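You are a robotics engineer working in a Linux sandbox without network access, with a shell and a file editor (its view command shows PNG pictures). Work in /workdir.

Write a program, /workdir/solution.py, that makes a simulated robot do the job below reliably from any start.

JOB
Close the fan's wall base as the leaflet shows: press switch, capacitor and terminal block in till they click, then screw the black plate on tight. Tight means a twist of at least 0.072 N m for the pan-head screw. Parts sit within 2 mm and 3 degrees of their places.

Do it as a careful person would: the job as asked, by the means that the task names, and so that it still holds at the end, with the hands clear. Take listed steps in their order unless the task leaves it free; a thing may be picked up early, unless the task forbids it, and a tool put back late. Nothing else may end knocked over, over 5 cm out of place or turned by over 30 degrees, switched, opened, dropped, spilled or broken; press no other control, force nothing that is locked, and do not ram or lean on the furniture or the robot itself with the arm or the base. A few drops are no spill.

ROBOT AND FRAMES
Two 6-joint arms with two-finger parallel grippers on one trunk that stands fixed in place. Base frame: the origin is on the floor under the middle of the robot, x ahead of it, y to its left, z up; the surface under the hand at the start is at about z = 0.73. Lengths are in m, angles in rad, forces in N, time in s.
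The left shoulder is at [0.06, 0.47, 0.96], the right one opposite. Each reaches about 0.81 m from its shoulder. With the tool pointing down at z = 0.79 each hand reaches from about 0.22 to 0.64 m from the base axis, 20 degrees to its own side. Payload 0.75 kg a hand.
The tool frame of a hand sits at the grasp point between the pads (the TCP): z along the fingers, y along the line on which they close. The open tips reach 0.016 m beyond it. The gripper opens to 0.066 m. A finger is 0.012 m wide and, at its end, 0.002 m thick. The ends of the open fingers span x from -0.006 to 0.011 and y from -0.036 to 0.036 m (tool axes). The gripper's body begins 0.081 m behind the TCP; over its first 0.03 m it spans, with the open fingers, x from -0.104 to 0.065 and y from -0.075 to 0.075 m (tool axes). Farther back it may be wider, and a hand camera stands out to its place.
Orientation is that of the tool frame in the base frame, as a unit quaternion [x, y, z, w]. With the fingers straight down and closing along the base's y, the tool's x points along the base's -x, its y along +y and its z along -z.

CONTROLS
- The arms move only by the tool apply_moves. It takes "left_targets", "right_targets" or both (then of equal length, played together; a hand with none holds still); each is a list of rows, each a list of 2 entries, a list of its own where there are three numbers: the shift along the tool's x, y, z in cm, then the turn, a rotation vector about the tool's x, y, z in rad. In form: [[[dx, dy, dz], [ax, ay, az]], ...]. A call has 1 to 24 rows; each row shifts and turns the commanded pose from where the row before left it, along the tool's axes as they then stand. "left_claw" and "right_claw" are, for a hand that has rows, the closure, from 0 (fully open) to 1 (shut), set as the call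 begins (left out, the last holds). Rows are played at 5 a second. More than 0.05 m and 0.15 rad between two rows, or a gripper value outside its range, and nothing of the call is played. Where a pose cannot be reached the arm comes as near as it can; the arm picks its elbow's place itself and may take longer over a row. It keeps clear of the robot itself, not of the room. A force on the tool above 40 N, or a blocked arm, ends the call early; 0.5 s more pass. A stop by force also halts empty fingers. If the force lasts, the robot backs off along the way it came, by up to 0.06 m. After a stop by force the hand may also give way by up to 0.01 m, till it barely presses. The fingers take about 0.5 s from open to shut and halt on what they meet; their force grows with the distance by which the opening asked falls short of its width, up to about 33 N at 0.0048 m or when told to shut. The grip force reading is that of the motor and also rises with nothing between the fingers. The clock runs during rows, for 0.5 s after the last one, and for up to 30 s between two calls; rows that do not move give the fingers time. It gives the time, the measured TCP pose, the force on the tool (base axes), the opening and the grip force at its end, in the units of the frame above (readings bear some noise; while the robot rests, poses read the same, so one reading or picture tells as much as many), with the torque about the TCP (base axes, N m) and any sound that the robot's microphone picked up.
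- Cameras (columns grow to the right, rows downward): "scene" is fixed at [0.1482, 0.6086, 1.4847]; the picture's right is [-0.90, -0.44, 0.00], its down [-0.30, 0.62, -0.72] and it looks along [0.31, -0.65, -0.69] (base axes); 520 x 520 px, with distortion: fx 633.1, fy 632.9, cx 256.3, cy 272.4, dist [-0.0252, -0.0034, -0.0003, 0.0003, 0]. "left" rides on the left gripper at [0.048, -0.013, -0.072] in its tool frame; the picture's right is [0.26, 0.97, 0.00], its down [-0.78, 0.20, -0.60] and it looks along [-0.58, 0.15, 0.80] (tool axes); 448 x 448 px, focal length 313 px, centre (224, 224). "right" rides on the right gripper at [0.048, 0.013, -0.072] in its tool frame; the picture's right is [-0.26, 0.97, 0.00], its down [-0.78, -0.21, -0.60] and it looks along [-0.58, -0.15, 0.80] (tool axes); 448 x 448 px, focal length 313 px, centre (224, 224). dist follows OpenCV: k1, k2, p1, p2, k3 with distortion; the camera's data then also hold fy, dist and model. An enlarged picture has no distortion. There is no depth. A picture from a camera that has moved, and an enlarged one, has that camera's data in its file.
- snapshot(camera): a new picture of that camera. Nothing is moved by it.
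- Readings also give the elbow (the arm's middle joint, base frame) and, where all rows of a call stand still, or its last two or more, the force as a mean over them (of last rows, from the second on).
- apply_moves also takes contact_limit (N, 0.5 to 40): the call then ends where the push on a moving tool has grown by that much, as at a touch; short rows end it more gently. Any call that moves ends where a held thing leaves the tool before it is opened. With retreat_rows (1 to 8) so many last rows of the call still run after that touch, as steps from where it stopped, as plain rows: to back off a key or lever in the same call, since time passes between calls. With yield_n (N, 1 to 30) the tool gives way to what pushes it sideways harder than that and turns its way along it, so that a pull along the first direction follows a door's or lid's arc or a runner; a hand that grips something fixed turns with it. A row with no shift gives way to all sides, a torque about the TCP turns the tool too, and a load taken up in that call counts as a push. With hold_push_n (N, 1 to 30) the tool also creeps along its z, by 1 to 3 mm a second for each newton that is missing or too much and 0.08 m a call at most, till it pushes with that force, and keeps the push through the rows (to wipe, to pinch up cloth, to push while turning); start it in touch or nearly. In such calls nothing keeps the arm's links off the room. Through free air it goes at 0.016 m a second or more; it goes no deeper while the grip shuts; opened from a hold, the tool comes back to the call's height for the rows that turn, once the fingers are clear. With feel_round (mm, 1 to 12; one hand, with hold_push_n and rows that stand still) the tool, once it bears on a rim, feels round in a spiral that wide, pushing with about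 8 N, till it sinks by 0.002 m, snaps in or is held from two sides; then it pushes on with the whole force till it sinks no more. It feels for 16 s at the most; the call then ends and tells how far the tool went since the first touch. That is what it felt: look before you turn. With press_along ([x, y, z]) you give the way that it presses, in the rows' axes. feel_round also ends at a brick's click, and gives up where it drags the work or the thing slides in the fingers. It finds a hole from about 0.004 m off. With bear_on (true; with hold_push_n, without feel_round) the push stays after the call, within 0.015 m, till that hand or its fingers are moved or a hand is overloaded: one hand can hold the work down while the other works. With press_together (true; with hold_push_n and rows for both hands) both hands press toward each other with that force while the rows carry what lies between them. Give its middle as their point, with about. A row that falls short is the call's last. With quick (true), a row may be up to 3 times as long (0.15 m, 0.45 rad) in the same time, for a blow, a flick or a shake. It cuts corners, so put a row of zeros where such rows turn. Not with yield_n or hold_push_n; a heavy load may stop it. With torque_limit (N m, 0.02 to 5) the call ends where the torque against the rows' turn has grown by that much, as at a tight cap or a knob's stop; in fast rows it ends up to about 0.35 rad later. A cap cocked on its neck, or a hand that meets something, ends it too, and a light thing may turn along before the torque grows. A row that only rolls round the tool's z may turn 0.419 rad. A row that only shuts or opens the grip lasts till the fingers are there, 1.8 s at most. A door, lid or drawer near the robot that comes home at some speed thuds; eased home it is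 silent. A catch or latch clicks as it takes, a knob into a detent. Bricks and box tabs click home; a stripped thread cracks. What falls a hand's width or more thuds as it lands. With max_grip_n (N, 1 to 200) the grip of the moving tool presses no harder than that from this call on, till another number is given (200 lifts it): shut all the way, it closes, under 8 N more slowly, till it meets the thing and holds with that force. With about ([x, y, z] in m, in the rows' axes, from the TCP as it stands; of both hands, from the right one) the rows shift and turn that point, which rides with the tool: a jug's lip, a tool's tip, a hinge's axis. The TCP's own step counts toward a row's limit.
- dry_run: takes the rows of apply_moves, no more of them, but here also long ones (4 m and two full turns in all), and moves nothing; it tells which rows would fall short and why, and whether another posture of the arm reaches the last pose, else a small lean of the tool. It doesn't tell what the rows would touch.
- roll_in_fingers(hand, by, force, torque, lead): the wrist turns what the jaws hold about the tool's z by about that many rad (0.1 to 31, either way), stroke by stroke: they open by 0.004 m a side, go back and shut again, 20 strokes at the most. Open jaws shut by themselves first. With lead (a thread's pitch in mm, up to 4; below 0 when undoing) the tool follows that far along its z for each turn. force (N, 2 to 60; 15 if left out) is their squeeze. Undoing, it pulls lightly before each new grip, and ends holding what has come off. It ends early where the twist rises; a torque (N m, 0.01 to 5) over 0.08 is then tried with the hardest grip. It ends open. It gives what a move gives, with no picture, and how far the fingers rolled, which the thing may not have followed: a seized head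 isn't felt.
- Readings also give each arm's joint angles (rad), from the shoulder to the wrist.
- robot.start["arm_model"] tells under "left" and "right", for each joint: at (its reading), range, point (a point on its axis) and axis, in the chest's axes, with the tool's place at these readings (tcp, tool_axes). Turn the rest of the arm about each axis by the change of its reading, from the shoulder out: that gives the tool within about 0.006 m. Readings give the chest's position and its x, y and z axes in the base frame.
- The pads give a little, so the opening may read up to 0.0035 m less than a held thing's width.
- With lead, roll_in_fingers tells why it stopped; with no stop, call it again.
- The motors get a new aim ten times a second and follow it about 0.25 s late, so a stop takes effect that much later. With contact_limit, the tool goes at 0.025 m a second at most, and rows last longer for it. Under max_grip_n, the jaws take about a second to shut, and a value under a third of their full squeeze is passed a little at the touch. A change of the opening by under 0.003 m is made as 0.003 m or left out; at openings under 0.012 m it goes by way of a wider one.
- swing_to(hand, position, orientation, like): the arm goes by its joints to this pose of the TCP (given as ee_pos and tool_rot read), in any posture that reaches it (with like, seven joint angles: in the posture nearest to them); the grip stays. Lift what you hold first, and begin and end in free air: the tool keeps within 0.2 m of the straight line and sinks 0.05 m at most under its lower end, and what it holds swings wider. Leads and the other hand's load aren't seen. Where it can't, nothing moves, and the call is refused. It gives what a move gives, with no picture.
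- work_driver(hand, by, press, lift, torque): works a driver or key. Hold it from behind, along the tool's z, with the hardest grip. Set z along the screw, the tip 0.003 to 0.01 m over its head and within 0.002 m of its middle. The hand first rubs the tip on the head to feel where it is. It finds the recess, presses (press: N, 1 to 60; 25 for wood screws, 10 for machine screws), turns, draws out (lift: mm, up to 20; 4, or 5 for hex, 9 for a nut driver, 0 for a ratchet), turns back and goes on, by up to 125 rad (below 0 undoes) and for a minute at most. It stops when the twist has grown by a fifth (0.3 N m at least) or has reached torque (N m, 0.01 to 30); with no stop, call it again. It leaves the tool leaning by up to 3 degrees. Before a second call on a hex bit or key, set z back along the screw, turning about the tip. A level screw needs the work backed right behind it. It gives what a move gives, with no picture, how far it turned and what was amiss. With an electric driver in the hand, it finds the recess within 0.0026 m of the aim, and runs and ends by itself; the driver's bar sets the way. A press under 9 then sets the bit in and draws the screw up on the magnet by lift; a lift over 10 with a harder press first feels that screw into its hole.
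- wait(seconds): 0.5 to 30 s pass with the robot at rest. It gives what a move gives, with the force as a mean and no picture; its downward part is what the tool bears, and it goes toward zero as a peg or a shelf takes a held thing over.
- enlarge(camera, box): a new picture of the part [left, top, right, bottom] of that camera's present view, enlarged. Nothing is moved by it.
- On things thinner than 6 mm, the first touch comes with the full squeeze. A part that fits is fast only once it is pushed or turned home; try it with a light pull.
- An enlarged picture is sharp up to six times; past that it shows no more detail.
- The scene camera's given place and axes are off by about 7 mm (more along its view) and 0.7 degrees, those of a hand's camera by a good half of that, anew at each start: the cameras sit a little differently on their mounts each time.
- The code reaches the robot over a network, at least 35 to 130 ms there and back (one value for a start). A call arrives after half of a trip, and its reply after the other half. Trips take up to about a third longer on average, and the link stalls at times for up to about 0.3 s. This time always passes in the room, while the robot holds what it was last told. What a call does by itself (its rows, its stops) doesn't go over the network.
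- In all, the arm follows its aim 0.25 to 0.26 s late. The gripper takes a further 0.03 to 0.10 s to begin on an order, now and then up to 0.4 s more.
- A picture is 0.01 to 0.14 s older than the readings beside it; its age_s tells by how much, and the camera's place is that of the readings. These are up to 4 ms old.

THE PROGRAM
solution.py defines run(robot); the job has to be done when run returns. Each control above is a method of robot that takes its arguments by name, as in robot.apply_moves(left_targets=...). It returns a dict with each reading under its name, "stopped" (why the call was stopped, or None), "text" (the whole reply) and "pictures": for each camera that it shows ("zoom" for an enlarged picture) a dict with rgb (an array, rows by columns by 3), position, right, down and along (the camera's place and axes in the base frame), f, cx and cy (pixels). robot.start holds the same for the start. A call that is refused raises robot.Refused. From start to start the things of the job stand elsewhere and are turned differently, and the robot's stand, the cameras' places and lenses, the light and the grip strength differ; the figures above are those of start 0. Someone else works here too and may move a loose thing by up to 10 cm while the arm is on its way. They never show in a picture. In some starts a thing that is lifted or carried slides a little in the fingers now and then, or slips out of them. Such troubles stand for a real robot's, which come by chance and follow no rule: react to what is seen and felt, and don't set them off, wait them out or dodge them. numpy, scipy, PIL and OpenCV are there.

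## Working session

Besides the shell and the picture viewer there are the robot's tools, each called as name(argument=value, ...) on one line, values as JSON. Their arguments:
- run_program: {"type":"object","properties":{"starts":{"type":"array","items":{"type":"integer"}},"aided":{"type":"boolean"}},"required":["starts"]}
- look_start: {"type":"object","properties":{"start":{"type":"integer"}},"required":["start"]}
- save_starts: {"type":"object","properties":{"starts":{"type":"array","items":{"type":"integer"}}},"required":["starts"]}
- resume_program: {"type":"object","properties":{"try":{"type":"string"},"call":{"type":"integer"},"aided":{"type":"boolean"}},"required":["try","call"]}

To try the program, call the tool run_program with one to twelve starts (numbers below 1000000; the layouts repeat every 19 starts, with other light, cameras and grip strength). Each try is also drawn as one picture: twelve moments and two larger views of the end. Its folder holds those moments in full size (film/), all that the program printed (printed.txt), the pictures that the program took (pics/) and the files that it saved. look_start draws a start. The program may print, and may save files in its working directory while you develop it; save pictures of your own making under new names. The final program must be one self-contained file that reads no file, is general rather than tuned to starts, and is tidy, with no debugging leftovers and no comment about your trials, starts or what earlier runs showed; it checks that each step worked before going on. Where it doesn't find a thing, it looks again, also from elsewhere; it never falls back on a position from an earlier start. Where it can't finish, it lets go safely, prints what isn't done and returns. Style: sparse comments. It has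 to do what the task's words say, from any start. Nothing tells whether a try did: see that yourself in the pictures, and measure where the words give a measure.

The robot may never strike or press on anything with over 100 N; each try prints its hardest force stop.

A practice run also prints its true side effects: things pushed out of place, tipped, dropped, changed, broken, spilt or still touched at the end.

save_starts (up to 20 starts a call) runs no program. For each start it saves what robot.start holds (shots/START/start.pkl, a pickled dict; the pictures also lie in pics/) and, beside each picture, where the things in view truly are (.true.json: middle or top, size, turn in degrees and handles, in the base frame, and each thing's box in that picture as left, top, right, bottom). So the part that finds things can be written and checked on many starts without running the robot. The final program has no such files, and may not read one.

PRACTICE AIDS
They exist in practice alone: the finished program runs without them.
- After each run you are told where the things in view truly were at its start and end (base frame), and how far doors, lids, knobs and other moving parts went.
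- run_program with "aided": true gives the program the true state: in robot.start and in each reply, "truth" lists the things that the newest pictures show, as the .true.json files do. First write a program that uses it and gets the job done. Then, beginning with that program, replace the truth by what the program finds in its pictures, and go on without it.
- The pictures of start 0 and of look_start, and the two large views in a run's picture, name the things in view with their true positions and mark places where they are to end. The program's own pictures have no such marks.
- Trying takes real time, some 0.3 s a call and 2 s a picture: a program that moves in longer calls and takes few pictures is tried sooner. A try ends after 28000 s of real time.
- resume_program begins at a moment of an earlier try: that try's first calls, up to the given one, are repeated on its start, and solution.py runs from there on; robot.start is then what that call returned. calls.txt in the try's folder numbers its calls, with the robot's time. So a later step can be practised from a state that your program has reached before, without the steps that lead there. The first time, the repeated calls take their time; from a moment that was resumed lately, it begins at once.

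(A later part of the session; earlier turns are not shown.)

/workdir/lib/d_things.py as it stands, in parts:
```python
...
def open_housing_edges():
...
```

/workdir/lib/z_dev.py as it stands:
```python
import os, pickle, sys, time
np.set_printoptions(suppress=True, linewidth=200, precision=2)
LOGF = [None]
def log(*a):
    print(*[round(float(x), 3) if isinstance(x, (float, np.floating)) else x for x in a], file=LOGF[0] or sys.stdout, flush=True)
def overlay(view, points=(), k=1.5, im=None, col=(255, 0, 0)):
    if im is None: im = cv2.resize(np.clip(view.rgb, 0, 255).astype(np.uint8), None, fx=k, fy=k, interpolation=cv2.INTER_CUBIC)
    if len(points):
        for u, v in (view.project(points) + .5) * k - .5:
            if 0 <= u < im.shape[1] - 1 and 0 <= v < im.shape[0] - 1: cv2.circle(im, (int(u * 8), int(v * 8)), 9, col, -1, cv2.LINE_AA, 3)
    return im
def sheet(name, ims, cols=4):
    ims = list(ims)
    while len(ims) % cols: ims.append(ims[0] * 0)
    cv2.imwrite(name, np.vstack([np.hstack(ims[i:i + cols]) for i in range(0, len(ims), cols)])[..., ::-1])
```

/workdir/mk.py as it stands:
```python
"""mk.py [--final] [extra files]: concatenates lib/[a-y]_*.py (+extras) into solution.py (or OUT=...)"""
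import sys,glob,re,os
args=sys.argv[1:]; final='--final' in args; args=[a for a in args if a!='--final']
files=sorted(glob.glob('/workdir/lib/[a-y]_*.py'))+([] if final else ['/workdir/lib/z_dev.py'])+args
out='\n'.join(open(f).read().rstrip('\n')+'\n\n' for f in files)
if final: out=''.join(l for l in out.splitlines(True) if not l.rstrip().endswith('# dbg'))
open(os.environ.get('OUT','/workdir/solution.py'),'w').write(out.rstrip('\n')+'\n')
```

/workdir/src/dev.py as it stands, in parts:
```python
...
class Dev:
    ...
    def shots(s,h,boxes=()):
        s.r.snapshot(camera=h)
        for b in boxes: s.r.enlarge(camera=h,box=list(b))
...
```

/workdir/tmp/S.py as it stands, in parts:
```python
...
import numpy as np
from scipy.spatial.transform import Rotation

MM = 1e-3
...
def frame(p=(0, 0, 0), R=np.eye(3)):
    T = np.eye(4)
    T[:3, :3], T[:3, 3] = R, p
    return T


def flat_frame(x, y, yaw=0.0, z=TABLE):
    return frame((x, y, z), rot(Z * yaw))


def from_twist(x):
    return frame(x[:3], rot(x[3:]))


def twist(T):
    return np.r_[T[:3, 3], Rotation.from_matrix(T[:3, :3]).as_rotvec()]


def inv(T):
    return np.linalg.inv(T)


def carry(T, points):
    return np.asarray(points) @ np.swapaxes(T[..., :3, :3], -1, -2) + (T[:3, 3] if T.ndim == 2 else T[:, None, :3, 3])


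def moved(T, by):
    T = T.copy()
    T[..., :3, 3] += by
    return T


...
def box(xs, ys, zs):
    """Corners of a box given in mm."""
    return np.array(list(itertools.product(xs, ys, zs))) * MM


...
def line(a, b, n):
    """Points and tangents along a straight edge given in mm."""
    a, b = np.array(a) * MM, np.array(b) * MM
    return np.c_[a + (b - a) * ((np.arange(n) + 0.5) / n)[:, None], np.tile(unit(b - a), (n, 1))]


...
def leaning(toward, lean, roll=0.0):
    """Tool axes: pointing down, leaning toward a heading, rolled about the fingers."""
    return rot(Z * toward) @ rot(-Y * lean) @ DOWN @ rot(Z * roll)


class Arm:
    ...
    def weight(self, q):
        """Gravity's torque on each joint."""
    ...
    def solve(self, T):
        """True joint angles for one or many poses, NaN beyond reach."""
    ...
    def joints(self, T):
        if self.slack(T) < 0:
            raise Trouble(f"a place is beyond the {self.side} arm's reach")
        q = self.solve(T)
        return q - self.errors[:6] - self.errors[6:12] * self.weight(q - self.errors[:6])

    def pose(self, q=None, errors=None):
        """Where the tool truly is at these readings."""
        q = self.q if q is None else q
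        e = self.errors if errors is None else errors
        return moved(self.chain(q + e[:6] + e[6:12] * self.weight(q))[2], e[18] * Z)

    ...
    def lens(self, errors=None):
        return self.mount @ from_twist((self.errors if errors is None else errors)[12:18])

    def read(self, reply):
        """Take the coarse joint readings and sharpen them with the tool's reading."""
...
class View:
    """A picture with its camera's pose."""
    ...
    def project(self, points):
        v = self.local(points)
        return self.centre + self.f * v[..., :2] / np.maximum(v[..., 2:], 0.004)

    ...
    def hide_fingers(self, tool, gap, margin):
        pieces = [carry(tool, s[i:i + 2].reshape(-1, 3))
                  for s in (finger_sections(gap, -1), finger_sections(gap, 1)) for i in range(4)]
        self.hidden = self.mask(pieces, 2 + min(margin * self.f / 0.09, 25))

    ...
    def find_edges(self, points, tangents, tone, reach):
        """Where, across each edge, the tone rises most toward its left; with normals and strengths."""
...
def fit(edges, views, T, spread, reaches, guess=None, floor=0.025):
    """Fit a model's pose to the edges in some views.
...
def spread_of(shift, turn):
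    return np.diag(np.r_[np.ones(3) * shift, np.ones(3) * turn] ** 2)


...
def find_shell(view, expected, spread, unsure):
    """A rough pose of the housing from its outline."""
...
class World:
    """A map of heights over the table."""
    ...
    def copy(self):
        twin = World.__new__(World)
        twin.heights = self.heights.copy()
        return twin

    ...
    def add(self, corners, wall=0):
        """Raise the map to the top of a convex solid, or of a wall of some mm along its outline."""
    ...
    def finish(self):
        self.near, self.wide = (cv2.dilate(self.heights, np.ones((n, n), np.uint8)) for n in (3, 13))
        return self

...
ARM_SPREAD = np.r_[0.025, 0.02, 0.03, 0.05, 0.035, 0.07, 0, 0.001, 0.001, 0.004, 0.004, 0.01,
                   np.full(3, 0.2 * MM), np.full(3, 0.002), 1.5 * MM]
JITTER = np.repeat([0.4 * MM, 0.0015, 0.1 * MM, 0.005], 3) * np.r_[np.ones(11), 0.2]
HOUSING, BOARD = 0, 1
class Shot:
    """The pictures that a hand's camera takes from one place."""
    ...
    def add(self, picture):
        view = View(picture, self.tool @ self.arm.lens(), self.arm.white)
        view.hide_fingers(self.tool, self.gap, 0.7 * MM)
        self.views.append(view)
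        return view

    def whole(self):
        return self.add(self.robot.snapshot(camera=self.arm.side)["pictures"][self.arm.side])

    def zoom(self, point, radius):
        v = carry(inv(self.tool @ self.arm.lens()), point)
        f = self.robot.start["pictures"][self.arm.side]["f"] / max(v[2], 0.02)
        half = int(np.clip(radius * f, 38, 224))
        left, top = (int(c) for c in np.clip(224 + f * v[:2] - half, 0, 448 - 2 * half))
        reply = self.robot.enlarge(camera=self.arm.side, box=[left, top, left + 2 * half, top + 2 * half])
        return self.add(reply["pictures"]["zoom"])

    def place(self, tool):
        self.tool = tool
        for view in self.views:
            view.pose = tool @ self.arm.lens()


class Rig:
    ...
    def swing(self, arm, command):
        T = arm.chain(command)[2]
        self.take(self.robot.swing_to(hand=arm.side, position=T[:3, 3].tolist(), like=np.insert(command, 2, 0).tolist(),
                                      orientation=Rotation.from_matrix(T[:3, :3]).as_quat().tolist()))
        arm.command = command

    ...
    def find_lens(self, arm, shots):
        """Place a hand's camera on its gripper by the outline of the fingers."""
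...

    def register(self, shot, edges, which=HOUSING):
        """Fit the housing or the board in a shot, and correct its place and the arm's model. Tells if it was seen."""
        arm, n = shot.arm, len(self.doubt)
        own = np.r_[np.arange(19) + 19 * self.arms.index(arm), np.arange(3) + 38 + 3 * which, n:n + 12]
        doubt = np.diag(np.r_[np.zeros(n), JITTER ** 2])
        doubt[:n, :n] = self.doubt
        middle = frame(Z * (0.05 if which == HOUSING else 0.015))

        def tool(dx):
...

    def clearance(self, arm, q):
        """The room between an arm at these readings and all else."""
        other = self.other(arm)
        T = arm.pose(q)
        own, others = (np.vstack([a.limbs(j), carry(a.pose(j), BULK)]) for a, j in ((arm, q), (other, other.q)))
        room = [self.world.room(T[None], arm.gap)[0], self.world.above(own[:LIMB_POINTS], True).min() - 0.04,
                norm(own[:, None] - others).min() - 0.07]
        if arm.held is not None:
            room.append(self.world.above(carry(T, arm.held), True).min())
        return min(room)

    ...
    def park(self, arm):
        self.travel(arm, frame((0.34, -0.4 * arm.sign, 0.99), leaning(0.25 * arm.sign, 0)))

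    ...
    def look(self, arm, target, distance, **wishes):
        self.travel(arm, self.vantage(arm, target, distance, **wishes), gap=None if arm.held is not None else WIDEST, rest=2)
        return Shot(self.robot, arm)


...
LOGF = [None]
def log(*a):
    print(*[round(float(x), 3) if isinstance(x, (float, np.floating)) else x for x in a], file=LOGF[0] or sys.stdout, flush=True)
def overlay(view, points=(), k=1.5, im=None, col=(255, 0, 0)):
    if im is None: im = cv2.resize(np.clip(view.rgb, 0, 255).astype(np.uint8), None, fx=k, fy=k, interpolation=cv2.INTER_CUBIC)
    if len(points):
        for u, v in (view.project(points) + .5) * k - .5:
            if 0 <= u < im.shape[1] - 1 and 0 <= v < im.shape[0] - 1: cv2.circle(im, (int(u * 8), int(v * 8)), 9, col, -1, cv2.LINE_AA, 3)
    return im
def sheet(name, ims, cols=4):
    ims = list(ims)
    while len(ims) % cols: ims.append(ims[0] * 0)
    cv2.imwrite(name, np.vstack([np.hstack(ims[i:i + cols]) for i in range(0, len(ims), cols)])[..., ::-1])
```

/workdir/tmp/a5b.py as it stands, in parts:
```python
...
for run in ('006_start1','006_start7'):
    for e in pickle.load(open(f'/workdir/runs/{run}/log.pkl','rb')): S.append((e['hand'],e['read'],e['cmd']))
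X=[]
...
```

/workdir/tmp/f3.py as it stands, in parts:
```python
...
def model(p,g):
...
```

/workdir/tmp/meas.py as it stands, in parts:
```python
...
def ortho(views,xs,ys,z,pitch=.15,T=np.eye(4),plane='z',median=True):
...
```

```bash
cd /workdir; python - <<'E'
import json,glob
for s in range(19):
    D={}
    for f in glob.glob(f'shots/{s}/pics/*.true.json'):
        for t in json.load(open(f))['things']: D.setdefault(t['name'],t)
    b=D['cradle board']['centre']
    print(s,*[(k[:7],[round((x-y)*1000) for x,y in zip(t.get('centre',t.get('top')),b[:2]+[.73])],[round(x*1000) for x in t.get('size',[])],t.get('yaw')) for k,t in D.items() if k.split()[-1] not in ('housing','board','screw','block','capacitor','plate')])
E
```

```text
0 ('green s', [-62, 305, 24], [204, 34, 31], -90.0) ('wall ba', [233, -25, 133], [420, 193, 265], -91.0)
1 ('green s', [-62, 305, 24], [204, 34, 31], -90.0) ('blue sh', [239, 391, 33], [], None)
2 ('green s', [-62, 305, 24], [204, 34, 31], -90.0) ('wall ba', [240, -54, 133], [420, 193, 265], -97.0)
3 ('green s', [-62, 305, 24], [204, 34, 31], -90.0) ('wall ba', [257, -15, 133], [420, 193, 265], -91.0)
4 ('green s', [-62, 305, 24], [204, 34, 31], -90.0) ('wall ba', [225, 16, 133], [420, 193, 265], -87.0)
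5 ('green s', [-62, 305, 24], [204, 34, 31], -90.0) ('wall ba', [263, -39, 133], [420, 193, 265], -88.0) ('blue sh', [239, 391, 33], [], None)
6 ('green s', [-62, 305, 24], [204, 34, 31], -90.0) ('wall ba', [244, 34, 133], [420, 193, 265], -84.0)
7 ('green s', [-62, 305, 24], [204, 34, 31], -90.0) ('blue sh', [239, 391, 33], [], None) ('wall ba', [254, 13, 133], [420, 193, 265], -86.0)
8 ('green s', [-62, 305, 24], [204, 34, 31], -90.0) ('blue sh', [239, 391, 33], [], None)
9 ('green s', [-62, 305, 24], [204, 34, 31], -90.0)
10 ('green s', [-62, 305, 24], [204, 34, 31], -90.0) ('blue sh', [239, 391, 33], [], None) ('wall ba', [241, -2, 133], [420, 193, 265], -89.0)
11 ('green s', [-62, 305, 24], [204, 34, 31], -90.0)
12 ('green s', [-62, 305, 24], [204, 34, 31], -90.0)
13 ('green s', [-62, 305, 24], [204, 34, 31], -90.0) ('wall ba', [236, 7, 133], [420, 193, 265], -89.0)
14 ('green s', [-62, 305, 24], [204, 34, 31], -90.0) ('wall ba', [242, -56, 133], [420, 193, 265], -96.0)
15 ('green s', [-62, 305, 24], [204, 34, 31], -90.0) ('wall ba', [215, 35, 133], [420, 193, 265], -92.0) ('blue sh', [239, 391, 33], [], None)
16 ('green s', [-62, 305, 24], [204, 34, 31], -90.0)
17 ('green s', [-62, 305, 24], [204, 34, 31], -90.0) ('wall ba', [233, -48, 133], [420, 193, 265], -95.0)
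18 ('green s', [-62, 305, 24], [204, 34, 31], -90.0) ('wall ba', [226, 11, 133], [420, 193, 265], -90.0)
```

```bash
cd /workdir; cat > tmp/x1.py <<'E'
def run(robot):
    LOGF[0]=open('out.txt','w'); rig=Rig(robot); L=[]; E=open_housing_edges()
    def edges(v,T): return [('light',E)]
    def keep(s,tag):
        L.append(dict(tag=tag,side=s.arm.side,q=s.q,gap=s.gap,tool=s.tool,views=[dict(rgb=v.rgb.astype(np.uint8),f=v.f,cx=v.centre[0]+.5,cy=v.centre[1]+.5,pose=v.pose) for v in s.views],places=rig.places.copy(),mount=s.arm.mount,errors=s.arm.errors))
    for a in rig.arms:
        rig.find_lens(a,[(robot.start['pictures'][a.side],a.gap)])
        rig.swing(a,a.joints(frame((0.34, -0.4 * a.sign, 0.99), leaning(0.25 * a.sign, 0))))
    def world():
        rig.world=World(); H=rig.housing
        rig.world.add(carry(H,box((-130,130),(-450,450),(65,))))
        for z in range(20,280,20): rig.world.add(carry(H,box((95+.3*z,400),(-300,280),(z,))))
        rig.world.finish()
    world()
    for a in (rig.right,rig.left):
        for d,side,roll in ((.36,(0,0,1),None),(.27,(0,0,1),a.sign*1.57),(.24,(-.5,0,1),0),(.24,(0,-.5*a.sign,1),-a.sign*1.57),(.22,(-.5,-.5*a.sign,1),3.14),(.2,(0,0,1),None)):
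            s=rig.look(a,carry(rig.housing,(0,0,.05)),d,side=side,roll=roll); s.whole(); s.zoom(carry(rig.housing,(0,0,.05)),.12)
            rig.register(s,edges); keep(s,'cal'); world()
        log(rig.places,a.errors*1000,a.trim*1000)
        if a is rig.right:
            for y in (-.22,-.33):
                for side in ((0,0,1),(-.6,0,1)):
                    P=carry(rig.housing,(0,y,.015)); s=rig.look(a,P,.24,side=side); s.whole(); s.zoom(P,.08); keep(s,'plate')
        else:
            for x,y in ((0,.14),(.04,.2),(0,.28),(-.04,.34)):
                for side in ((0,0,1),(-.9,0,1),(0,.9,1),(.3,-.3,1)):
                    P=carry(rig.housing,(x,y,.015)); s=rig.look(a,P,.2,side=side); s.whole(); s.zoom(P,.06); keep(s,'parts')
        rig.park(a)
    pickle.dump(L,open('log.pkl','wb'))
E
python mk.py tmp/x1.py
```

```text
(no output)
```

run_program(starts=[0,2,12], aided=true)

```text
start 0: the program ran to its end; ended at 226 s after 121 calls; force stops 0; side effects: none; picture: runs/011_start0/film.png
truly, at the start (base frame, m): black hanger plate middle [0.481, -0.304, 0.748], turned 176.0 degrees; rotary switch block middle [0.593, 0.128, 0.756], turned -18.0 degrees; plug-in capacitor middle [0.463, 0.116, 0.746], turned -152.0 degrees; terminal block middle [0.591, 0.313, 0.747], turned -136.0 degrees; pan-head screw middle [0.542, 0.237, 0.743], turned -41.0 degrees; pan-head screw middle [0.523, 0.325, 0.743], turned -135.0 degrees; pan-head screw middle [0.412, 0.254, 0.733], turned -167.0 degrees; pan-head screw middle [0.6, 0.2, 0.743], turned 2.0 degrees; open base housing middle [0.513, -0.054, 0.769], turned -90.0 degrees; cradle board middle [0.513, -0.058, 0.749], turned -90.0 degrees; green screwdriver middle [0.451,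 0.247, 0.754], turned -90.0 degrees; wall base leaflet middle [0.746, -0.083, 0.863], turned -91.0 degrees
truly, at the end (base frame, m): black hanger plate middle [0.481, -0.304, 0.748], turned 176.0 degrees; terminal block middle [0.591, 0.313, 0.747], turned -136.0 degrees; pan-head screw middle [0.542, 0.237, 0.743], turned -41.0 degrees; pan-head screw middle [0.523, 0.325, 0.743], turned -135.0 degrees; pan-head screw middle [0.412, 0.254, 0.733], turned -167.0 degrees; green screwdriver middle [0.451, 0.247, 0.754], turned -90.0 degrees

start 2: the program ran to its end; ended at 220 s after 114 calls; force stops 0; side effects: none; picture: runs/011_start2/film.png
truly, at the start (base frame, m): black hanger plate middle [0.424, -0.445, 0.748], turned -4.0 degrees; rotary switch block middle [0.61, 0.014, 0.756], turned 20.0 degrees; plug-in capacitor middle [0.571, 0.077, 0.751], turned -90.0 degrees; terminal block middle [0.544, 0.158, 0.747], turned -69.0 degrees; pan-head screw middle [0.502, 0.162, 0.742], turned -54.0 degrees; pan-head screw middle [0.537, 0.051, 0.742], turned 66.0 degrees; pan-head screw middle [0.562, 0.036, 0.742], turned -102.0 degrees; pan-head screw middle [0.41, 0.102, 0.737], turned 179.0 degrees; open base housing middle [0.513, -0.204, 0.769], turned -90.0 degrees; cradle board middle [0.513, -0.208, 0.749], turned -90.0 degrees; green screwdriver middle [0.451, 0.097, 0.754], turned -90.0 degrees; wall base leaflet middle [0.753, -0.262, 0.863], turned -97.0 degrees
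truly, at the end (base frame, m): black hanger plate middle [0.424, -0.445, 0.748], turned -4.0 degrees; plug-in capacitor middle [0.571, 0.077, 0.751], turned -90.0 degrees; terminal block middle [0.544, 0.158, 0.747], turned -69.0 degrees; pan-head screw middle [0.502, 0.162, 0.742], turned -54.0 degrees; pan-head screw middle [0.537, 0.051, 0.742], turned 66.0 degrees; pan-head screw middle [0.562, 0.036, 0.742], turned -102.0 degrees; pan-head screw middle [0.41, 0.102, 0.737], turned 179.0 degrees; open base housing middle [0.513, -0.204, 0.769], turned -90.0 degrees; cradle board middle [0.513, -0.208, 0.749], turned -90.0 degrees; green screwdriver middle [0.451, 0.097, 0.754], turned -90.0 degrees

start 12: the program ran to its end; ended at 210 s after 118 calls; force stops 0; side effects: none; picture: runs/011_start12/film.png
truly, at the start (base frame, m): black hanger plate middle [0.563, -0.353, 0.748], turned -90.0 degrees; rotary switch block middle [0.599, 0.154, 0.761], turned 50.0 degrees; plug-in capacitor middle [0.651, 0.237, 0.746], turned 73.0 degrees; terminal block middle [0.553, 0.341, 0.747], turned 9.0 degrees; pan-head screw middle [0.478, 0.106, 0.742], turned -168.0 degrees; pan-head screw middle [0.661, 0.09, 0.738], turned 21.0 degrees; pan-head screw middle [0.63, 0.307, 0.742], turned -28.0 degrees; pan-head screw middle [0.53, 0.123, 0.742], turned -171.0 degrees; green screwdriver middle [0.501, 0.247, 0.754], turned -90.0 degrees; open base housing middle [0.563, -0.054, 0.769], turned -90.0 degrees; cradle board middle [0.563, -0.058, 0.749], turned -90.0 degrees
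truly, at the end (base frame, m): black hanger plate middle [0.563, -0.353, 0.748], turned -90.0 degrees; rotary switch block middle [0.599, 0.154, 0.761], turned 50.0 degrees; plug-in capacitor middle [0.651, 0.237, 0.746], turned 73.0 degrees; terminal block middle [0.553, 0.341, 0.747], turned 9.0 degrees; pan-head screw middle [0.63, 0.307, 0.742], turned -28.0 degrees; pan-head screw middle [0.53, 0.123, 0.742], turned -171.0 degrees; green screwdriver middle [0.501, 0.247, 0.754], turned -90.0 degrees
```

```bash
cd /workdir; for s in 0 2 12; do cut -c1-150 runs/011_start$s/out.txt | sed 's/ jitter.*//' | tr '\n' ';' | sed 's/register //g; s/unsure //g; s/share //g'; echo; done; cat > tmp/ld.py <<'E'
from meas import *
def load(run,tags,rel=True):
    out=[]
    for d in pickle.load(open(f'/workdir/runs/{run}/log.pkl','rb')):
        if d['tag'] in tags:
            vs=[View(p,p['pose']) for p in d['views']]
            for v in vs:
                v.hide_fingers(d['tool'],d['gap'],.001)
                if rel: v.pose=inv(flat_frame(*d['places'][0]))@v.pose
            out.append(vs)
    return out
def grid(im,xs,ys,pitch,step=20):
    for x in range(int(np.ceil(xs[0]/step))*step,xs[1],step):
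        u=int((x-xs[0])/pitch); cv2.line(im,(u,0),(u,6),(0,255,0)); cv2.putText(im,str(x),(u-10,18),0,.35,(0,255,0))
    for y in range(int(np.ceil(ys[0]/step))*step,ys[1],step):
        u=int((ys[1]-y)/pitch); cv2.line(im,(0,u),(6,u),(0,255,0)); cv2.putText(im,str(y),(8,u+4),0,.35,(0,255,0))
    return im
E
cat > tmp/t8.py <<'E'
from ld import *
V=[v for r in ('011_start0','011_start2','011_start12') for vs in load(r,('parts','cal')) for v in vs[:1]]
xs,ys=(-105,105),(-170,430)
sheet('tmp/out.png',[grid(ortho(V,xs,ys,z,.5),xs,ys,.5) for z in (9,19,29,39)],4)
E
python -W ignore tmp/t8.py
```

```text
lens left [ 1.21  0.88 -6.43  3.67  0.45  6.48] 1.0;lens right [-0.13  0.24 -0.17 -1.06 -3.3  11.  ] 0.785;right 0 148.0 0.72 odd 1.4;right 0 4.4 0.69 odd 2.1;right 0 5.3 0.76 odd 2.6;right 0 1.4 0.73 odd 2.4;right 0 1.0 0.73 odd 2.1;right 0 0.9 0.68 odd 1.7;[[ 0.51 -0.05 -0.02]; [ 0.51 -0.05 -0.02]] [ -2.73   4.97   9.32 -44.48  23.87 -88.23   0.    -0.51   0.21  -0.7   -2.7   -2.17   0.1    0.12   0.08  -1.13   1.8    0.65  ; [-0.37 -6.16  4.88  1.91 -2.31 -0.52]; [-0.13 -4.4   7.31 -1.23  0.41 -0.09]];left 0 42.1 0.91 odd 1.1;left 0 1.3 0.93 odd 1.4;left 0 4.1 0.96 odd 2.1;left 0 1.5 0.91 odd 2.5;left 0 1.0 0.95 odd 1.0;left 0 0.9 0.94 odd 1.0;[[ 0.51 -0.04 -0.  ]; [ 0.51 -0.04 -0.  ]] [ 10.48   9.12 -10.93 -17.05  35.12   7.11   0.    -0.16   0.15  -1.41   0.48  -1.3   -0.21   0.13   0.08  -2.75  -2.71  -0.76  ; [-0.3   0.24 -0.66  2.04 -8.4   2.95]; [-1.41 -2.08 -0.8   3.6   4.34  0.67]];
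lens left [-3.16  0.91  6.63 -3.62 -5.54 -0.22] 1.0;lens right [ 1.63  0.78 -5.57 -9.71 -6.09 -2.36] 1.0;right 0 148.1 0.93 odd 1.6;right 0 5.3 0.89 odd 1.5;right 0 4.7 0.97 odd 0.8;right 0 1.5 0.90 odd 1.7;right 0 1.1 0.93 odd 1.3;right 0 0.9 0.94 odd 1.3;[[ 0.52 -0.2  -0.  ]; [ 0.52 -0.2  -0.  ]] [  1.98  -3.79   5.59 -27.72 -32.66 -44.92   0.     0.43   0.37  -0.55  -0.13  -1.96   0.04   0.12   0.06  -1.92   0.53   0.1   ; [ 1.2  -2.76 -0.71 -1.12 -3.71  5.07]; [ 0.58  2.92  3.61  0.34  1.09  1.15]];left 0 40.8 0.93 odd 1.5;left 0 2.9 0.93 odd 1.5;left 0 2.8 0.94 odd 2.2;left 0 1.1 0.84 odd 2.1;left 0 1.1 0.91 odd 1.8;left 0 0.9 0.89 odd 0.8;[[ 0.52 -0.19 -0.  ]; [ 0.52 -0.19 -0.  ]] [  9.4   12.87  -5.79 -18.47 -40.43  51.17   0.    -0.77  -0.1    2.03  -0.2   -2.65  -0.16   0.13   0.05  -1.58  -1.92  -0.4   ; [-0.12 -2.16  0.26  0.25 -4.58  3.25]; [ 0.55  1.72  2.05  2.35  0.19 -3.34]];
lens left [-0.13 -2.29  0.38  3.74 -3.69  0.38] 0.953;lens right [ 3.4   3.09 -1.6  -3.75  0.49 -4.05] 0.919;right 0 148.1 0.89 odd 1.7;right 0 5.4 0.91 odd 3.5;right 0 4.5 0.96 odd 3.7;right 0 1.4 0.87 odd 2.6;right 0 1.1 0.95 odd 1.3;right 0 1.0 0.94 odd 1.4;[[ 0.57 -0.07 -0.06]; [ 0.57 -0.07 -0.06]] [-43.25   9.61   1.65 -41.85  61.25 -31.57   0.    -0.62   0.18  -0.1   -0.91  -0.05   0.15   0.13   0.05  -2.02   1.65   0.37  ; [-0.45 -3.89 -5.24 -1.19 -1.24  0.4 ]; [ 1.28  0.87  2.14  2.96 -0.97 -3.2 ]];left 0 39.6 0.78 odd 3.1;left 0 1.6 0.84 odd 5.2;left 0 3.4 0.88 odd 4.2;left 0 1.4 0.81 odd 3.0;left 0 1.0 0.83 odd 1.8;left 0 0.9 0.83 odd 1.6;[[ 0.55 -0.05 -0.01]; [ 0.55 -0.05 -0.01]] [ 18.47  12.42   1.   -30.27   5.42  84.93   0.    -0.79   0.14  -0.17  -0.27  -3.08  -0.29   0.2    0.02  -2.63  -1.84   0.3   ; [ 0.93 -1.03  2.02 -1.1  -4.36  5.36]; [-1.6  -0.23  1.49  2.59  7.38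 -2.96]];
```

View /workdir/tmp/out.png

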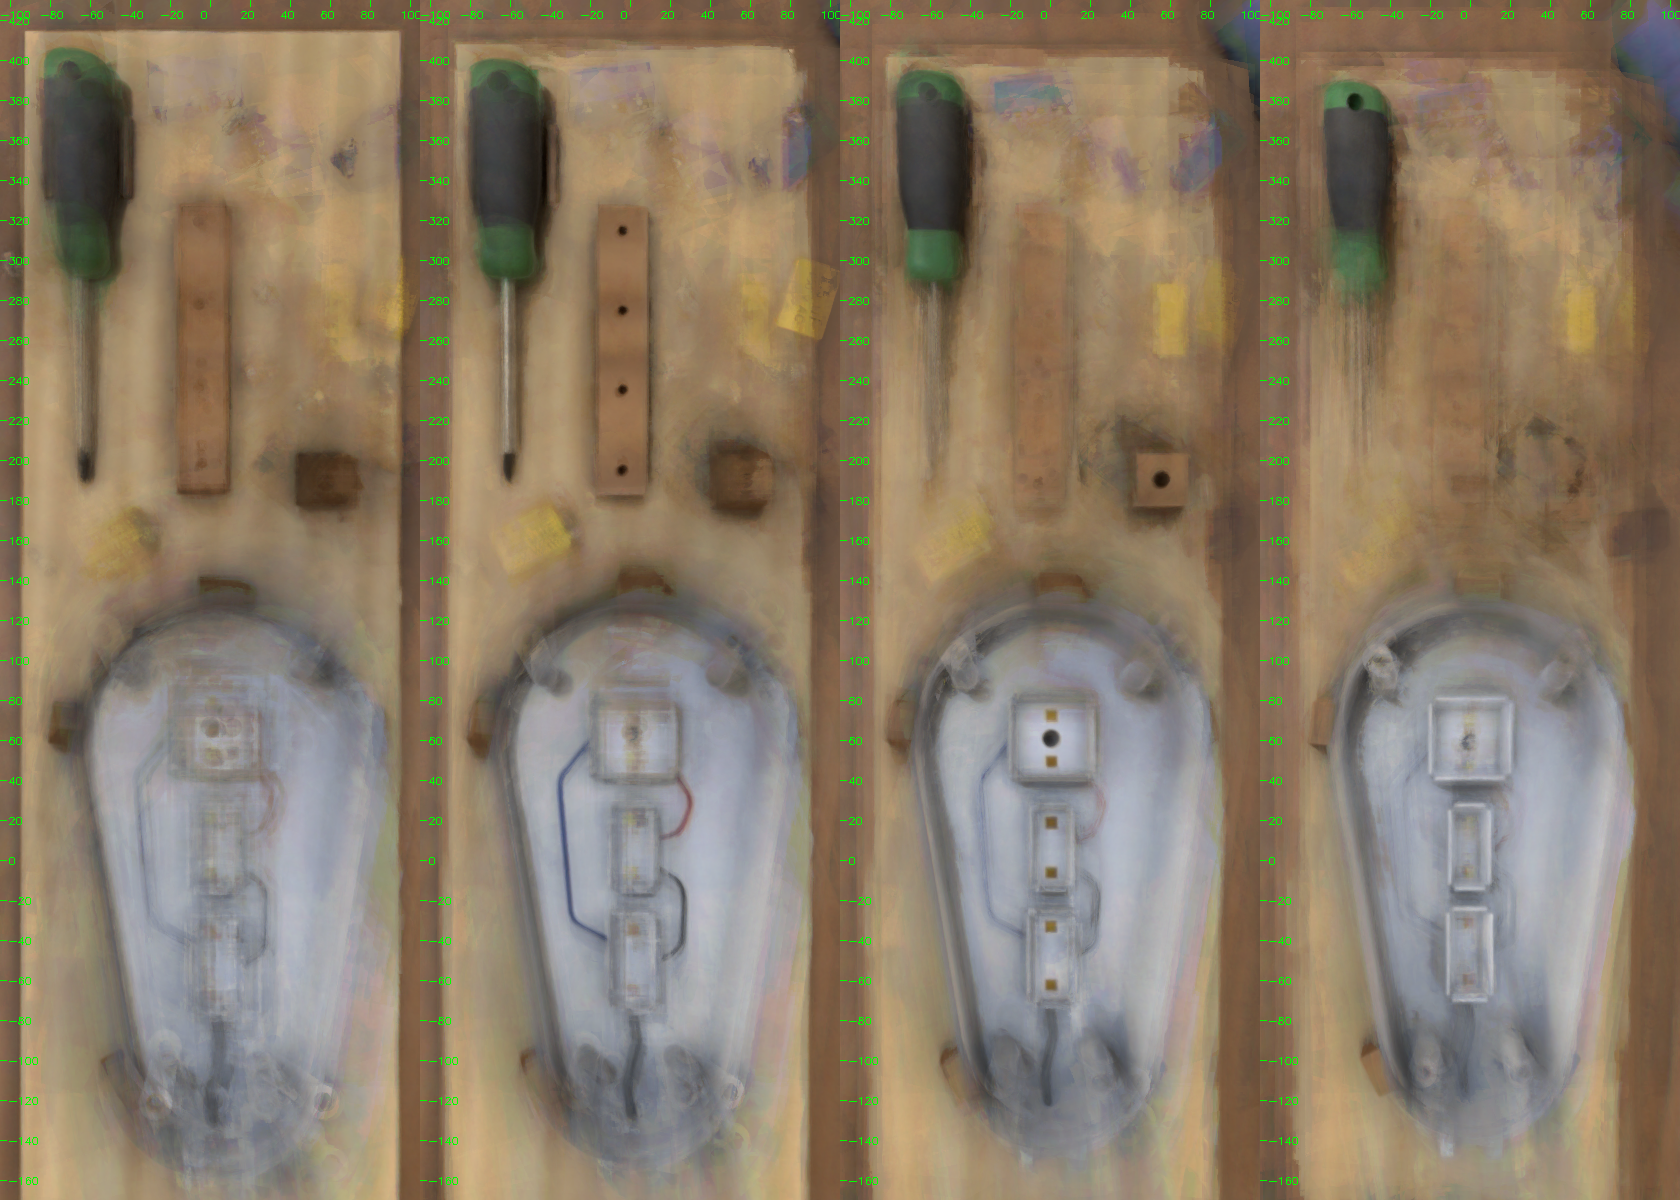

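```bash
cd /workdir; python - <<'E'
s=open('lib/f_rig.py').read()
a=s.index("    def register(self"); b=s.index("    def clearance(self")
s=s[:a]+'''    def state(self):
        return np.r_[self.left.errors, self.right.errors, self.places.ravel()]

    def sighted(self, shot, which, x):
        """A thing's pose in a shot's camera under a state; its slope by the state, and the scatter about it."""
        first = 19 * self.arms.index(shot.arm)
        own = np.r_[first:first + 19, np.arange(3) + 38 + 3 * which]
        middle = frame(Z * 0.05 * (which == HOUSING))

        def seen(v):
            camera = shot.arm.pose(shot.q, v[:19]) @ from_twist(v[22:28]) @ shot.arm.lens(v[:19])
            return inv(camera) @ flat_frame(*v[19:22]) @ middle @ from_twist(v[28:]) @ inv(middle)

        v = np.r_[x[own], np.zeros(12)]
        T, J = seen(v), np.zeros((6, len(x)))
        slope = np.array([twist(inv(T) @ seen(v + d)) for d in np.eye(len(v)) * 1e-4]).T / 1e-4
        J[:, own] = slope[:, :22]
        return T, J, slope[:, 22:] * JITTER[which] ** 2 @ slope[:, 22:].T

    def register(self, shot, edges, which=HOUSING):
        """Fit the housing or the board in a shot, and correct its place and the arm's model. Tells if it was seen."""
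        shot.place(shot.arm.pose(shot.q))
        _, J, scatter = self.sighted(shot, which, self.state())
        expected, spread = flat_frame(*self.places[which]), J @ self.doubt @ J.T + scatter
        unsure = np.sqrt(np.trace(spread[:2, :2]) + 0.01 * spread[5, 5])
        guess = find_shell(shot.views[0], expected, spread, unsure) if which == HOUSING and unsure > 4 * MM else None
        reaches = [r * MM for r in (7, 5, 4, 3, 2.5, 2, 1.5, 1, 0.7, 0.5) if r * MM < 3 * unsure + MM]
        T, information, share = fit(edges, shot.views, expected, spread, reaches, guess)
        surprise = twist(inv(expected) @ T)
        odd = np.sqrt(surprise @ np.linalg.solve(spread, surprise))
        log("register", shot.arm.side, which, "unsure %.1f share %.2f odd %.1f" % (unsure / MM, share, odd))  # dbg
        if share < 0.5 or odd > 7:
            return False
        noise = np.linalg.inv(information + np.eye(6))
        self.sightings.append((shot, which, inv(shot.views[0].pose) @ T, noise))
        self.adjust()
        shot.place(flat_frame(*self.places[which]) @ inv(T) @ shot.tool)
        if len(self.sightings) > 14:
            self.unsettle(0, 0)
        return True

    def adjust(self):
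        """Solve for the arms' errors and the places from the sightings since the things last moved."""
        x0, doubt = self.prior
        x = self.state()
        for _ in range(3):
            slopes, misses, noises = [], [], []
            for shot, which, seen, noise in self.sightings:
                T, J, scatter = self.sighted(shot, which, x)
                slopes.append(J)
                misses.append(twist(inv(T) @ seen))
                noises.append(noise + scatter)
            J = np.vstack(slopes)
            gain = doubt @ J.T @ np.linalg.inv(J @ doubt @ J.T + block_diag(*noises))
            step = x0 + gain @ (np.concatenate(misses) + J @ (x - x0)) - x
            x = x + step
            if abs(step).max() < 0.003:
                break
        self.left.errors, self.right.errors, self.places = x[:19], x[19:38], x[38:].reshape(2, 3)
        self.doubt = doubt - gain @ J @ doubt

    def unsettle(self, shift, turn, play=0.0):
        """Allow for the board having slid with the housing, and for the housing's play in its cradle."""
        self.doubt = (self.doubt + self.doubt.T) / 2
        self.doubt[38:, 38:] += np.kron(np.ones((2, 2)), np.diag([shift, shift, turn]) ** 2)
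        self.doubt[38:41, 38:41] += np.diag([play, play, play / 0.1]) ** 2
        self.prior, self.sightings = (self.state(), self.doubt), []

'''+s[b:]
s=s.replace("JITTER = np.repeat([0.4 * MM, 0.0015, 0.1 * MM, 0.005], 3) * np.r_[np.ones(11), 0.2]","JITTER = np.repeat([[0.4 * MM, 0.0015, 0.1 * MM, 0.002], [0.4 * MM, 0.0015, 0.1 * MM, 0.0003]], 3, 1)")
open('lib/f_rig.py','w').write(s)
s=open('lib/a_geom.py').read().replace("from scipy.spatial","from scipy.linalg import block_diag\nfrom scipy.spatial"); open('lib/a_geom.py','w').write(s)
E
OUT=tmp/S.py python mk.py; cat > tmp/recal.py <<'E'
from meas import *
class R: pass
def recal(run,board=None):
    st=int(run.split('start')[1]); L=pickle.load(open(f'/workdir/runs/{run}/log.pkl','rb')); r=R(); r.start=pickle.load(open(f'/workdir/shots/{st}/start.pkl','rb'))
    rig=Rig(r); E=open_housing_edges(); shots=[]
    for a in rig.arms: rig.find_lens(a,[(r.start['pictures'][a.side],a.gap)])
    for d in L:
        a=rig.left if d['side']=='left' else rig.right; a.q=d['q']; a.gap=d['gap']; s=Shot(r,a)
        for p in d['views']: s.add(p)
        if d['tag']=='cal': rig.register(s,lambda v,T:[('light',E)])
        elif board: rig.register(s,board,BOARD)
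        shots.append(s)
    print(rig.places*1000,'\n',rig.left.errors*1000,'\n',rig.right.errors*1000)
    for d,s in zip(L,shots):
        if d['tag']!='cal' and not board: s.place(s.arm.pose(s.q))
        d['tool']=s.tool; d['places']=rig.places
        for p,v in zip(d['views'],s.views): p['pose']=v.pose
    pickle.dump(L,open(f'/workdir/runs/{run}/log.pkl','wb'))
if __name__=='__main__':
    for r in sys.argv[1:]: recal(r)
E
time python tmp/recal.py 011_start0 011_start2 011_start12 010_start12 | sed 's/register //g; s/unsure //g; s/share //g' | tr '\n' ';' | sed 's/lens left/\n/g'
```

```text
 [ 1.21  0.88 -6.43  3.64  0.48  6.47] 1.0;lens right [-0.13  0.24 -0.17 -1.13 -3.6  10.91] 0.785;right 0 148.0 0.72 odd 1.6;right 0 4.3 0.67 odd 2.1;right 0 5.1 0.76 odd 2.9;right 0 1.4 0.73 odd 3.0;right 0 1.0 0.73 odd 2.1;right 0 0.9 0.67 odd 1.7;left 0 42.4 0.91 odd 1.1;left 0 1.3 0.93 odd 1.4;left 0 3.5 0.95 odd 2.4;left 0 1.4 0.91 odd 2.8;left 0 1.0 0.95 odd 1.2;left 0 0.9 0.94 odd 1.2;[[505.01 -44.15   0.2 ]; [505.01 -44.15   0.2 ]] ; [ 10.03   6.85  -8.97 -16.12  34.56   7.81   0.    -0.12   0.22  -0.83   1.31  -0.43  -0.23   0.18   0.1   -2.23  -2.75  -0.65  -0.48] ; [ 15.06   5.28   8.16 -43.91  23.99 -86.27   0.    -0.52   0.23  -1.45  -2.69  -1.52   0.15   0.18   0.1   -1.02   1.94   0.41  -0.42];
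 [-3.16  0.9   6.63 -3.59 -5.56 -0.19] 1.0;lens right [ 1.63  0.78 -5.57 -9.65 -6.12 -2.3 ] 1.0;right 0 148.1 0.93 odd 1.5;right 0 5.2 0.90 odd 1.9;right 0 4.7 0.97 odd 1.0;right 0 1.4 0.90 odd 1.4;right 0 1.0 0.93 odd 1.3;right 0 0.9 0.95 odd 1.3;left 0 40.8 0.93 odd 1.6;left 0 2.6 0.93 odd 1.9;left 0 2.5 0.93 odd 2.6;left 0 1.1 0.84 odd 2.9;left 0 1.0 0.91 odd 1.8;left 0 0.9 0.89 odd 0.9;[[ 517.17 -194.2    -2.07]; [ 517.17 -194.19   -2.07]] ; [  9.87  11.66  -3.56 -19.2  -41.08  51.82   0.    -0.72  -0.12   0.77  -0.46   1.38  -0.17   0.16   0.07  -1.17  -1.95  -0.35   0.93] ; [  9.13   1.95   3.38 -28.44 -32.54 -38.84   0.     0.01   0.19  -0.43  -2.45  -1.4    0.08   0.07   0.07  -2.22   2.26   1.15   0.47];
 [-0.13 -2.29  0.38  3.73 -3.68  0.35] 0.953;lens right [ 3.4   3.09 -1.6  -3.74  0.47 -4.04] 0.919;right 0 148.1 0.88 odd 1.6;right 0 5.3 0.90 odd 4.3;right 0 4.3 0.96 odd 5.0;right 0 1.4 0.87 odd 4.0;right 0 1.0 0.95 odd 1.9;right 0 0.9 0.93 odd 2.4;left 0 41.3 0.79 odd 1.3;left 0 1.5 0.80 odd 5.6;left 0 3.2 0.31 odd 3.9;left 0 2.6 0.80 odd 8.0;left 0 1.5 0.79 odd 6.8;left 0 0.9 0.84 odd 4.2;[[551.13 -45.57  -7.4 ]; [551.13 -45.58  -7.39]] ; [ 13.73   1.4   21.48 -17.79   4.44  78.1    0.    -0.77   0.08   0.27  -0.66  -0.85  -0.24   0.05  -0.01  -1.71  -0.96   0.65   1.56] ; [  9.7   13.81  -0.01 -40.85  60.9  -26.14   0.    -0.75   0.17  -0.2   -1.37   0.63   0.27   0.15   0.05  -1.53   2.42   0.28   2.02];
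 [-0.13 -2.29  0.38  3.73 -3.68  0.35] 0.953;lens right [ 3.4   3.09 -1.6  -3.74  0.47 -4.04] 0.919;right 0 147.6 0.81 odd 1.6;right 0 6.5 0.92 odd 2.6;right 0 4.3 0.96 odd 1.2;right 0 1.3 0.91 odd 3.0;right 0 1.0 0.95 odd 1.2;right 0 0.9 0.94 odd 1.8;left 0 40.7 0.78 odd 1.6;left 0 1.4 0.78 odd 4.4;left 0 3.7 0.17 odd 3.0;left 0 2.8 0.26 odd 3.4;left 0 1.5 0.81 odd 7.6;left 0 1.3 0.86 odd 5.9;[[550.1  -43.68   5.95]; [550.09 -43.69   5.94]] ; [ 15.28  -4.18  24.5  -29.03   2.52  98.03   0.    -0.43   0.09   0.2    1.03   0.17  -0.02   0.07  -0.04   0.27   0.26   0.2    1.93] ; [ 13.39   3.2    0.37 -41.28  60.63 -36.19   0.     0.22   0.14  -0.58   0.87  -1.23   0.14   0.22   0.09  -2.     0.93  -0.07   0.53];
real	0m10.525s
user	0m10.237s
sys	0m0.478s
```

```bash
cd /workdir; cat > tmp/t9.py <<'E'
from meas import *
from scipy.optimize import least_squares
class R: pass
E=open_housing_edges(); out={}
for st,runs in ((12,('011_start12','010_start12')),(0,('011_start0',)),(2,('011_start2',))):
  r=R(); r.start=pickle.load(open(f'/workdir/shots/{st}/start.pkl','rb')); rig=Rig(r)
  for a in rig.arms: rig.find_lens(a,[(r.start['pictures'][a.side],a.gap)])
  for run in runs:
    for d in pickle.load(open(f'/workdir/runs/{run}/log.pkl','rb')):
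        if d['tag']!='cal': continue
        vs=[View(p,p['pose']) for p in d['views']]
        for v in vs: v.hide_fingers(d['tool'],d['gap'],.001)
        H=flat_frame(*d['places'][0]); sp=spread_of(.008,.03)
        g=find_shell(vs[0],H,sp,.012)
        T,info,share=fit(lambda v,T:[('light',E)],vs,H,sp,np.array([5,4,3,2,1.5,1,.7,.5,.4])*MM,g)
        out.setdefault((st,d['side']),[]).append((d['q'],inv(vs[0].pose)@T,share,rig.left if d['side']=='left' else rig.right,d['places'][0]))
pickle.dump(out,open('tmp/free.pkl','wb'))
E
python tmp/t9.py >/dev/null; cat > tmp/t10.py <<'E'
from meas import *
from scipy.optimize import least_squares
out=pickle.load(open('tmp/free.pkl','rb'))
for key,M in out.items():
    M=[m for m in M if m[2]>.6]; a=M[0][3]
    for back in (0,1):
        def model(x,q): return a.pose(q+back*x[22:28]*np.tanh(a.weight(q)/.02),x[:19])
        def res(x,raw=False):
            H=flat_frame(*x[19:22]); R_=[twist(inv(model(x,q))@H@inv(seen)@inv(a.lens(x[:19]))) for q,seen,*_ in M]
            if raw: return np.array(R_)
            return np.r_[(np.array(R_)/np.repeat([.0004,.0015],3)).ravel(),x[:19]/(ARM_SPREAD+1e-6),x[22:]/.01]
        x=np.r_[np.zeros(19),M[0][4],np.zeros(6)]; s=least_squares(res,x)
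        print(key,len(M),'back',back,'chi',round(2*s.cost),s.x[:12]*1000,s.x[22:]*1000)
        if key==(12,'left'):
            for m,r in zip(M,res(s.x,True)): print('   ',m[0],a.weight(m[0]),r*1000,round(m[2],2))
E
python tmp/t10.py
```

```text
(12, 'right') 12 back 0 chi 805 [  0.    32.35 -14.42 -41.98  61.34 -29.49  -0.    -1.8    0.91   1.42  -3.59  -2.13] [0. 0. 0. 0. 0. 0.]
(12, 'right') 12 back 1 chi 802 [ -0.    28.3  -13.03 -42.54  61.33 -28.83  -0.    -1.91   1.05   3.53   0.2   -1.95] [ 0.    5.62 -2.19 -0.78 -1.43 -0.12]
(12, 'left') 12 back 0 chi 1729 [  0.    57.67 -22.78 -26.84   5.05  86.66   0.    -2.72   1.18  -9.32  -4.61  18.8 ] [0. 0. 0. 0. 0. 0.]
    [0.7  0.66 0.86 0.5  1.   1.77] [ 0.    8.32  3.83 -0.18  0.34  0.05] [ -5.69  -4.1   -2.5  -13.95  19.86 -12.05] 0.79
    [0.73 0.86 0.69 0.34 0.98 2.12] [ 0.    8.96  3.8  -0.1   0.33  0.04] [ 0.51  0.56  0.32  1.73 -3.24  0.14] 0.85
    [ 1.12  0.95  0.9  -1.11  1.03 -1.85] [ 0.    8.93  3.52  0.48 -0.03  0.03] [ 1.56  1.64 -0.74  5.29 -5.89  0.97] 0.87
    [ 0.85  0.83  0.83 -0.27  1.14 -0.96] [ 0.    8.83  3.73  0.06  0.29 -0.05] [-0.91 -0.99 -0.74 -1.91  4.73 -0.89] 0.82
    [0.69 0.92 0.75 0.43 1.17 0.27] [ 0.    9.1   3.76 -0.22  0.29  0.06] [ 1.21 -0.93  0.72 -4.06 -4.29  1.81] 0.82
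    [0.71 0.96 0.72 0.42 0.87 2.01] [ 0.    9.22  3.77 -0.13  0.31  0.04] [ 0.59  1.07  0.43  3.08 -1.89  1.76] 0.84
    [0.68 0.67 0.85 0.46 1.16 1.87] [ 0.    8.24  3.72 -0.18  0.26  0.03] [ -3.43  -4.31  -1.59 -13.91  11.6  -11.59] 0.76
    [0.69 0.86 0.7  0.49 1.06 1.72] [ 0.    8.96  3.78 -0.18  0.29  0.05] [ 1.09  2.    0.59  8.56 -5.26  4.88] 0.88
    [ 1.14  0.88  1.04 -1.13  0.97 -1.84] [ 0.    8.69  3.45  0.45 -0.06  0.04] [ 0.47  1.22 -0.83  5.27  1.72  0.75] 0.88
    [ 0.86  0.76  1.01 -0.28  1.03 -0.99] [ 0.    8.54  3.69  0.05  0.29 -0.05] [  1.09   0.62   1.3    1.63 -11.18   4.91] 0.68
    [0.7  0.83 0.94 0.43 1.05 0.19] [ 0.    8.82  3.73 -0.2   0.3   0.06] [ 1.49 -1.58 -0.27 -4.57 -1.34  0.79] 0.82
    [0.69 0.89 0.88 0.54 0.77 1.88] [ 0.    9.01  3.73 -0.16  0.29  0.04] [ 1.02  2.42  0.47  9.68 -3.61  8.48] 0.87
(12, 'left') 12 back 1 chi 1716 [ -0.    49.67 -19.21 -26.71   4.81  85.46  -0.    -2.78   1.19 -11.3    0.53   1.82] [-0.    8.59 -3.57  1.02 -1.74  2.43]
    [0.7  0.66 0.86 0.5  1.   1.77] [ 0.    8.32  3.83 -0.18  0.34  0.05] [ -5.71  -4.13  -2.5  -13.81  19.8  -11.8 ] 0.79
    [0.73 0.86 0.69 0.34 0.98 2.12] [ 0.    8.96  3.8  -0.1   0.33  0.04] [ 0.48  0.57  0.32  1.64 -3.37  0.47] 0.85
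    [ 1.12  0.95  0.9  -1.11  1.03 -1.85] [ 0.    8.93  3.52  0.48 -0.03  0.03] [ 1.59  1.78 -0.73  4.56 -5.91  1.72] 0.87
    [ 0.85  0.83  0.83 -0.27  1.14 -0.96] [ 0.    8.83  3.73  0.06  0.29 -0.05] [-0.77 -0.98 -0.73 -1.73  5.25 -2.96] 0.82
    [0.69 0.92 0.75 0.43 1.17 0.27] [ 0.    9.1   3.76 -0.22  0.29  0.06] [ 1.22 -1.04  0.71 -3.34 -4.18  2.06] 0.82
    [0.71 0.96 0.72 0.42 0.87 2.01] [ 0.    9.22  3.77 -0.13  0.31  0.04] [ 0.55  1.08  0.43  2.96 -2.1   2.06] 0.84
    [0.68 0.67 0.85 0.46 1.16 1.87] [ 0.    8.24  3.72 -0.18  0.26  0.03] [ -3.48  -4.26  -1.6  -14.22  11.37 -11.07] 0.76
    [0.69 0.86 0.7  0.49 1.06 1.72] [ 0.    8.96  3.78 -0.18  0.29  0.05] [ 1.07  2.01  0.59  8.46 -5.35  5.24] 0.88
    [ 1.14  0.88  1.04 -1.13  0.97 -1.84] [ 0.    8.69  3.45  0.45 -0.06  0.04] [ 0.5   1.36 -0.82  4.56  1.72  1.52] 0.88
    [ 0.86  0.76  1.01 -0.28  1.03 -0.99] [ 0.    8.54  3.69  0.05  0.29 -0.05] [  1.23   0.62   1.3    1.84 -10.7    2.96] 0.68
    [0.7  0.83 0.94 0.43 1.05 0.19] [ 0.    8.82  3.73 -0.2   0.3   0.06] [ 1.48 -1.7  -0.28 -3.77 -1.34  0.99] 0.82
    [0.69 0.89 0.88 0.54 0.77 1.88] [ 0.    9.01  3.73 -0.16  0.29  0.04] [ 0.98  2.43  0.46  9.56 -3.84  8.77] 0.87
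(0, 'right') 6 back 0 chi 698 [ -0.     0.4   16.29 -47.91  22.55 -84.81   0.    -1.38   0.69   7.89  -3.93   4.53] [0. 0. 0. 0. 0. 0.]
(0, 'right') 6 back 1 chi 694 [ -0.     1.25  13.77 -47.36  22.73 -83.28  -0.    -1.36   1.02   4.63  -0.5    5.99] [-0.   -0.23  1.36  1.55 -1.97 -1.12]
(0, 'left') 6 back 0 chi 83 [ -0.     3.9   -7.83 -13.61  33.31   3.64  -0.    -0.13   1.13   2.07   4.32   3.3 ] [0. 0. 0. 0. 0. 0.]
(0, 'left') 6 back 1 chi 78 [  0.     3.65  -7.65 -12.11  33.68   2.23  -0.    -0.22   1.03  -1.9    0.56   2.5 ] [-0.    1.07 -0.63  1.68  1.96  0.33]
(2, 'right') 6 back 0 chi 62 [ -0.   -13.1   11.7  -29.45 -33.81 -45.18  -0.     0.78   0.79   3.74   1.75   0.49] [0. 0. 0. 0. 0. 0.]
(2, 'right') 6 back 1 chi 60 [  0.   -11.37   8.78 -28.8  -33.98 -43.46   0.     0.82   1.02   1.12   1.97   3.12] [-0.   -1.66  2.09  1.39 -0.34 -2.29]
(2, 'left') 6 back 0 chi 99 [ -0.     3.79   4.22 -15.6  -41.97  48.08   0.    -0.52   0.17   1.99   0.34   1.55] [0. 0. 0. 0. 0. 0.]
(2, 'left') 6 back 1 chi 97 [ -0.     4.78   0.28 -14.46 -37.14  46.73   0.    -0.57   0.19   0.62   0.74   0.33] [-0.    0.96 -0.1   2.59 -3.01  2.86]
```

```bash
cd /workdir; cat > tmp/t11.py <<'E'
from meas import *
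out=pickle.load(open('tmp/free.pkl','rb')); E=open_housing_edges(); ims=[]
for run,key,k,side in (('011_start12',(12,'left'),0,'left'),('011_start0',(0,'right'),1,'right')):
    d=[d for d in pickle.load(open(f'/workdir/runs/{run}/log.pkl','rb')) if d['tag']=='cal' and d['side']==side][k]
    v=View(d['views'][1],np.eye(4)); T=out[key][k][1]; P=carry(T,E[:,:3])
    f,n,s=v.find_edges(P,E[:,3:]@T[:3,:3].T,'light',3); uv=v.project(P)
    im=overlay(v,k=2)
    for a,b,c in zip(uv,f,s):
        a2=(a+.5)*2-.5; b2=a2+(b-a)*12
        if c>.025: cv2.line(im,tuple(a2.astype(int)),tuple(b2.astype(int)),(255,0,0)); cv2.circle(im,tuple(a2.astype(int)),1,(0,255,0))
    ims.append(im)
sheet('tmp/out.png',ims,2)
E
python tmp/t11.py
```

```text
(no output)
```

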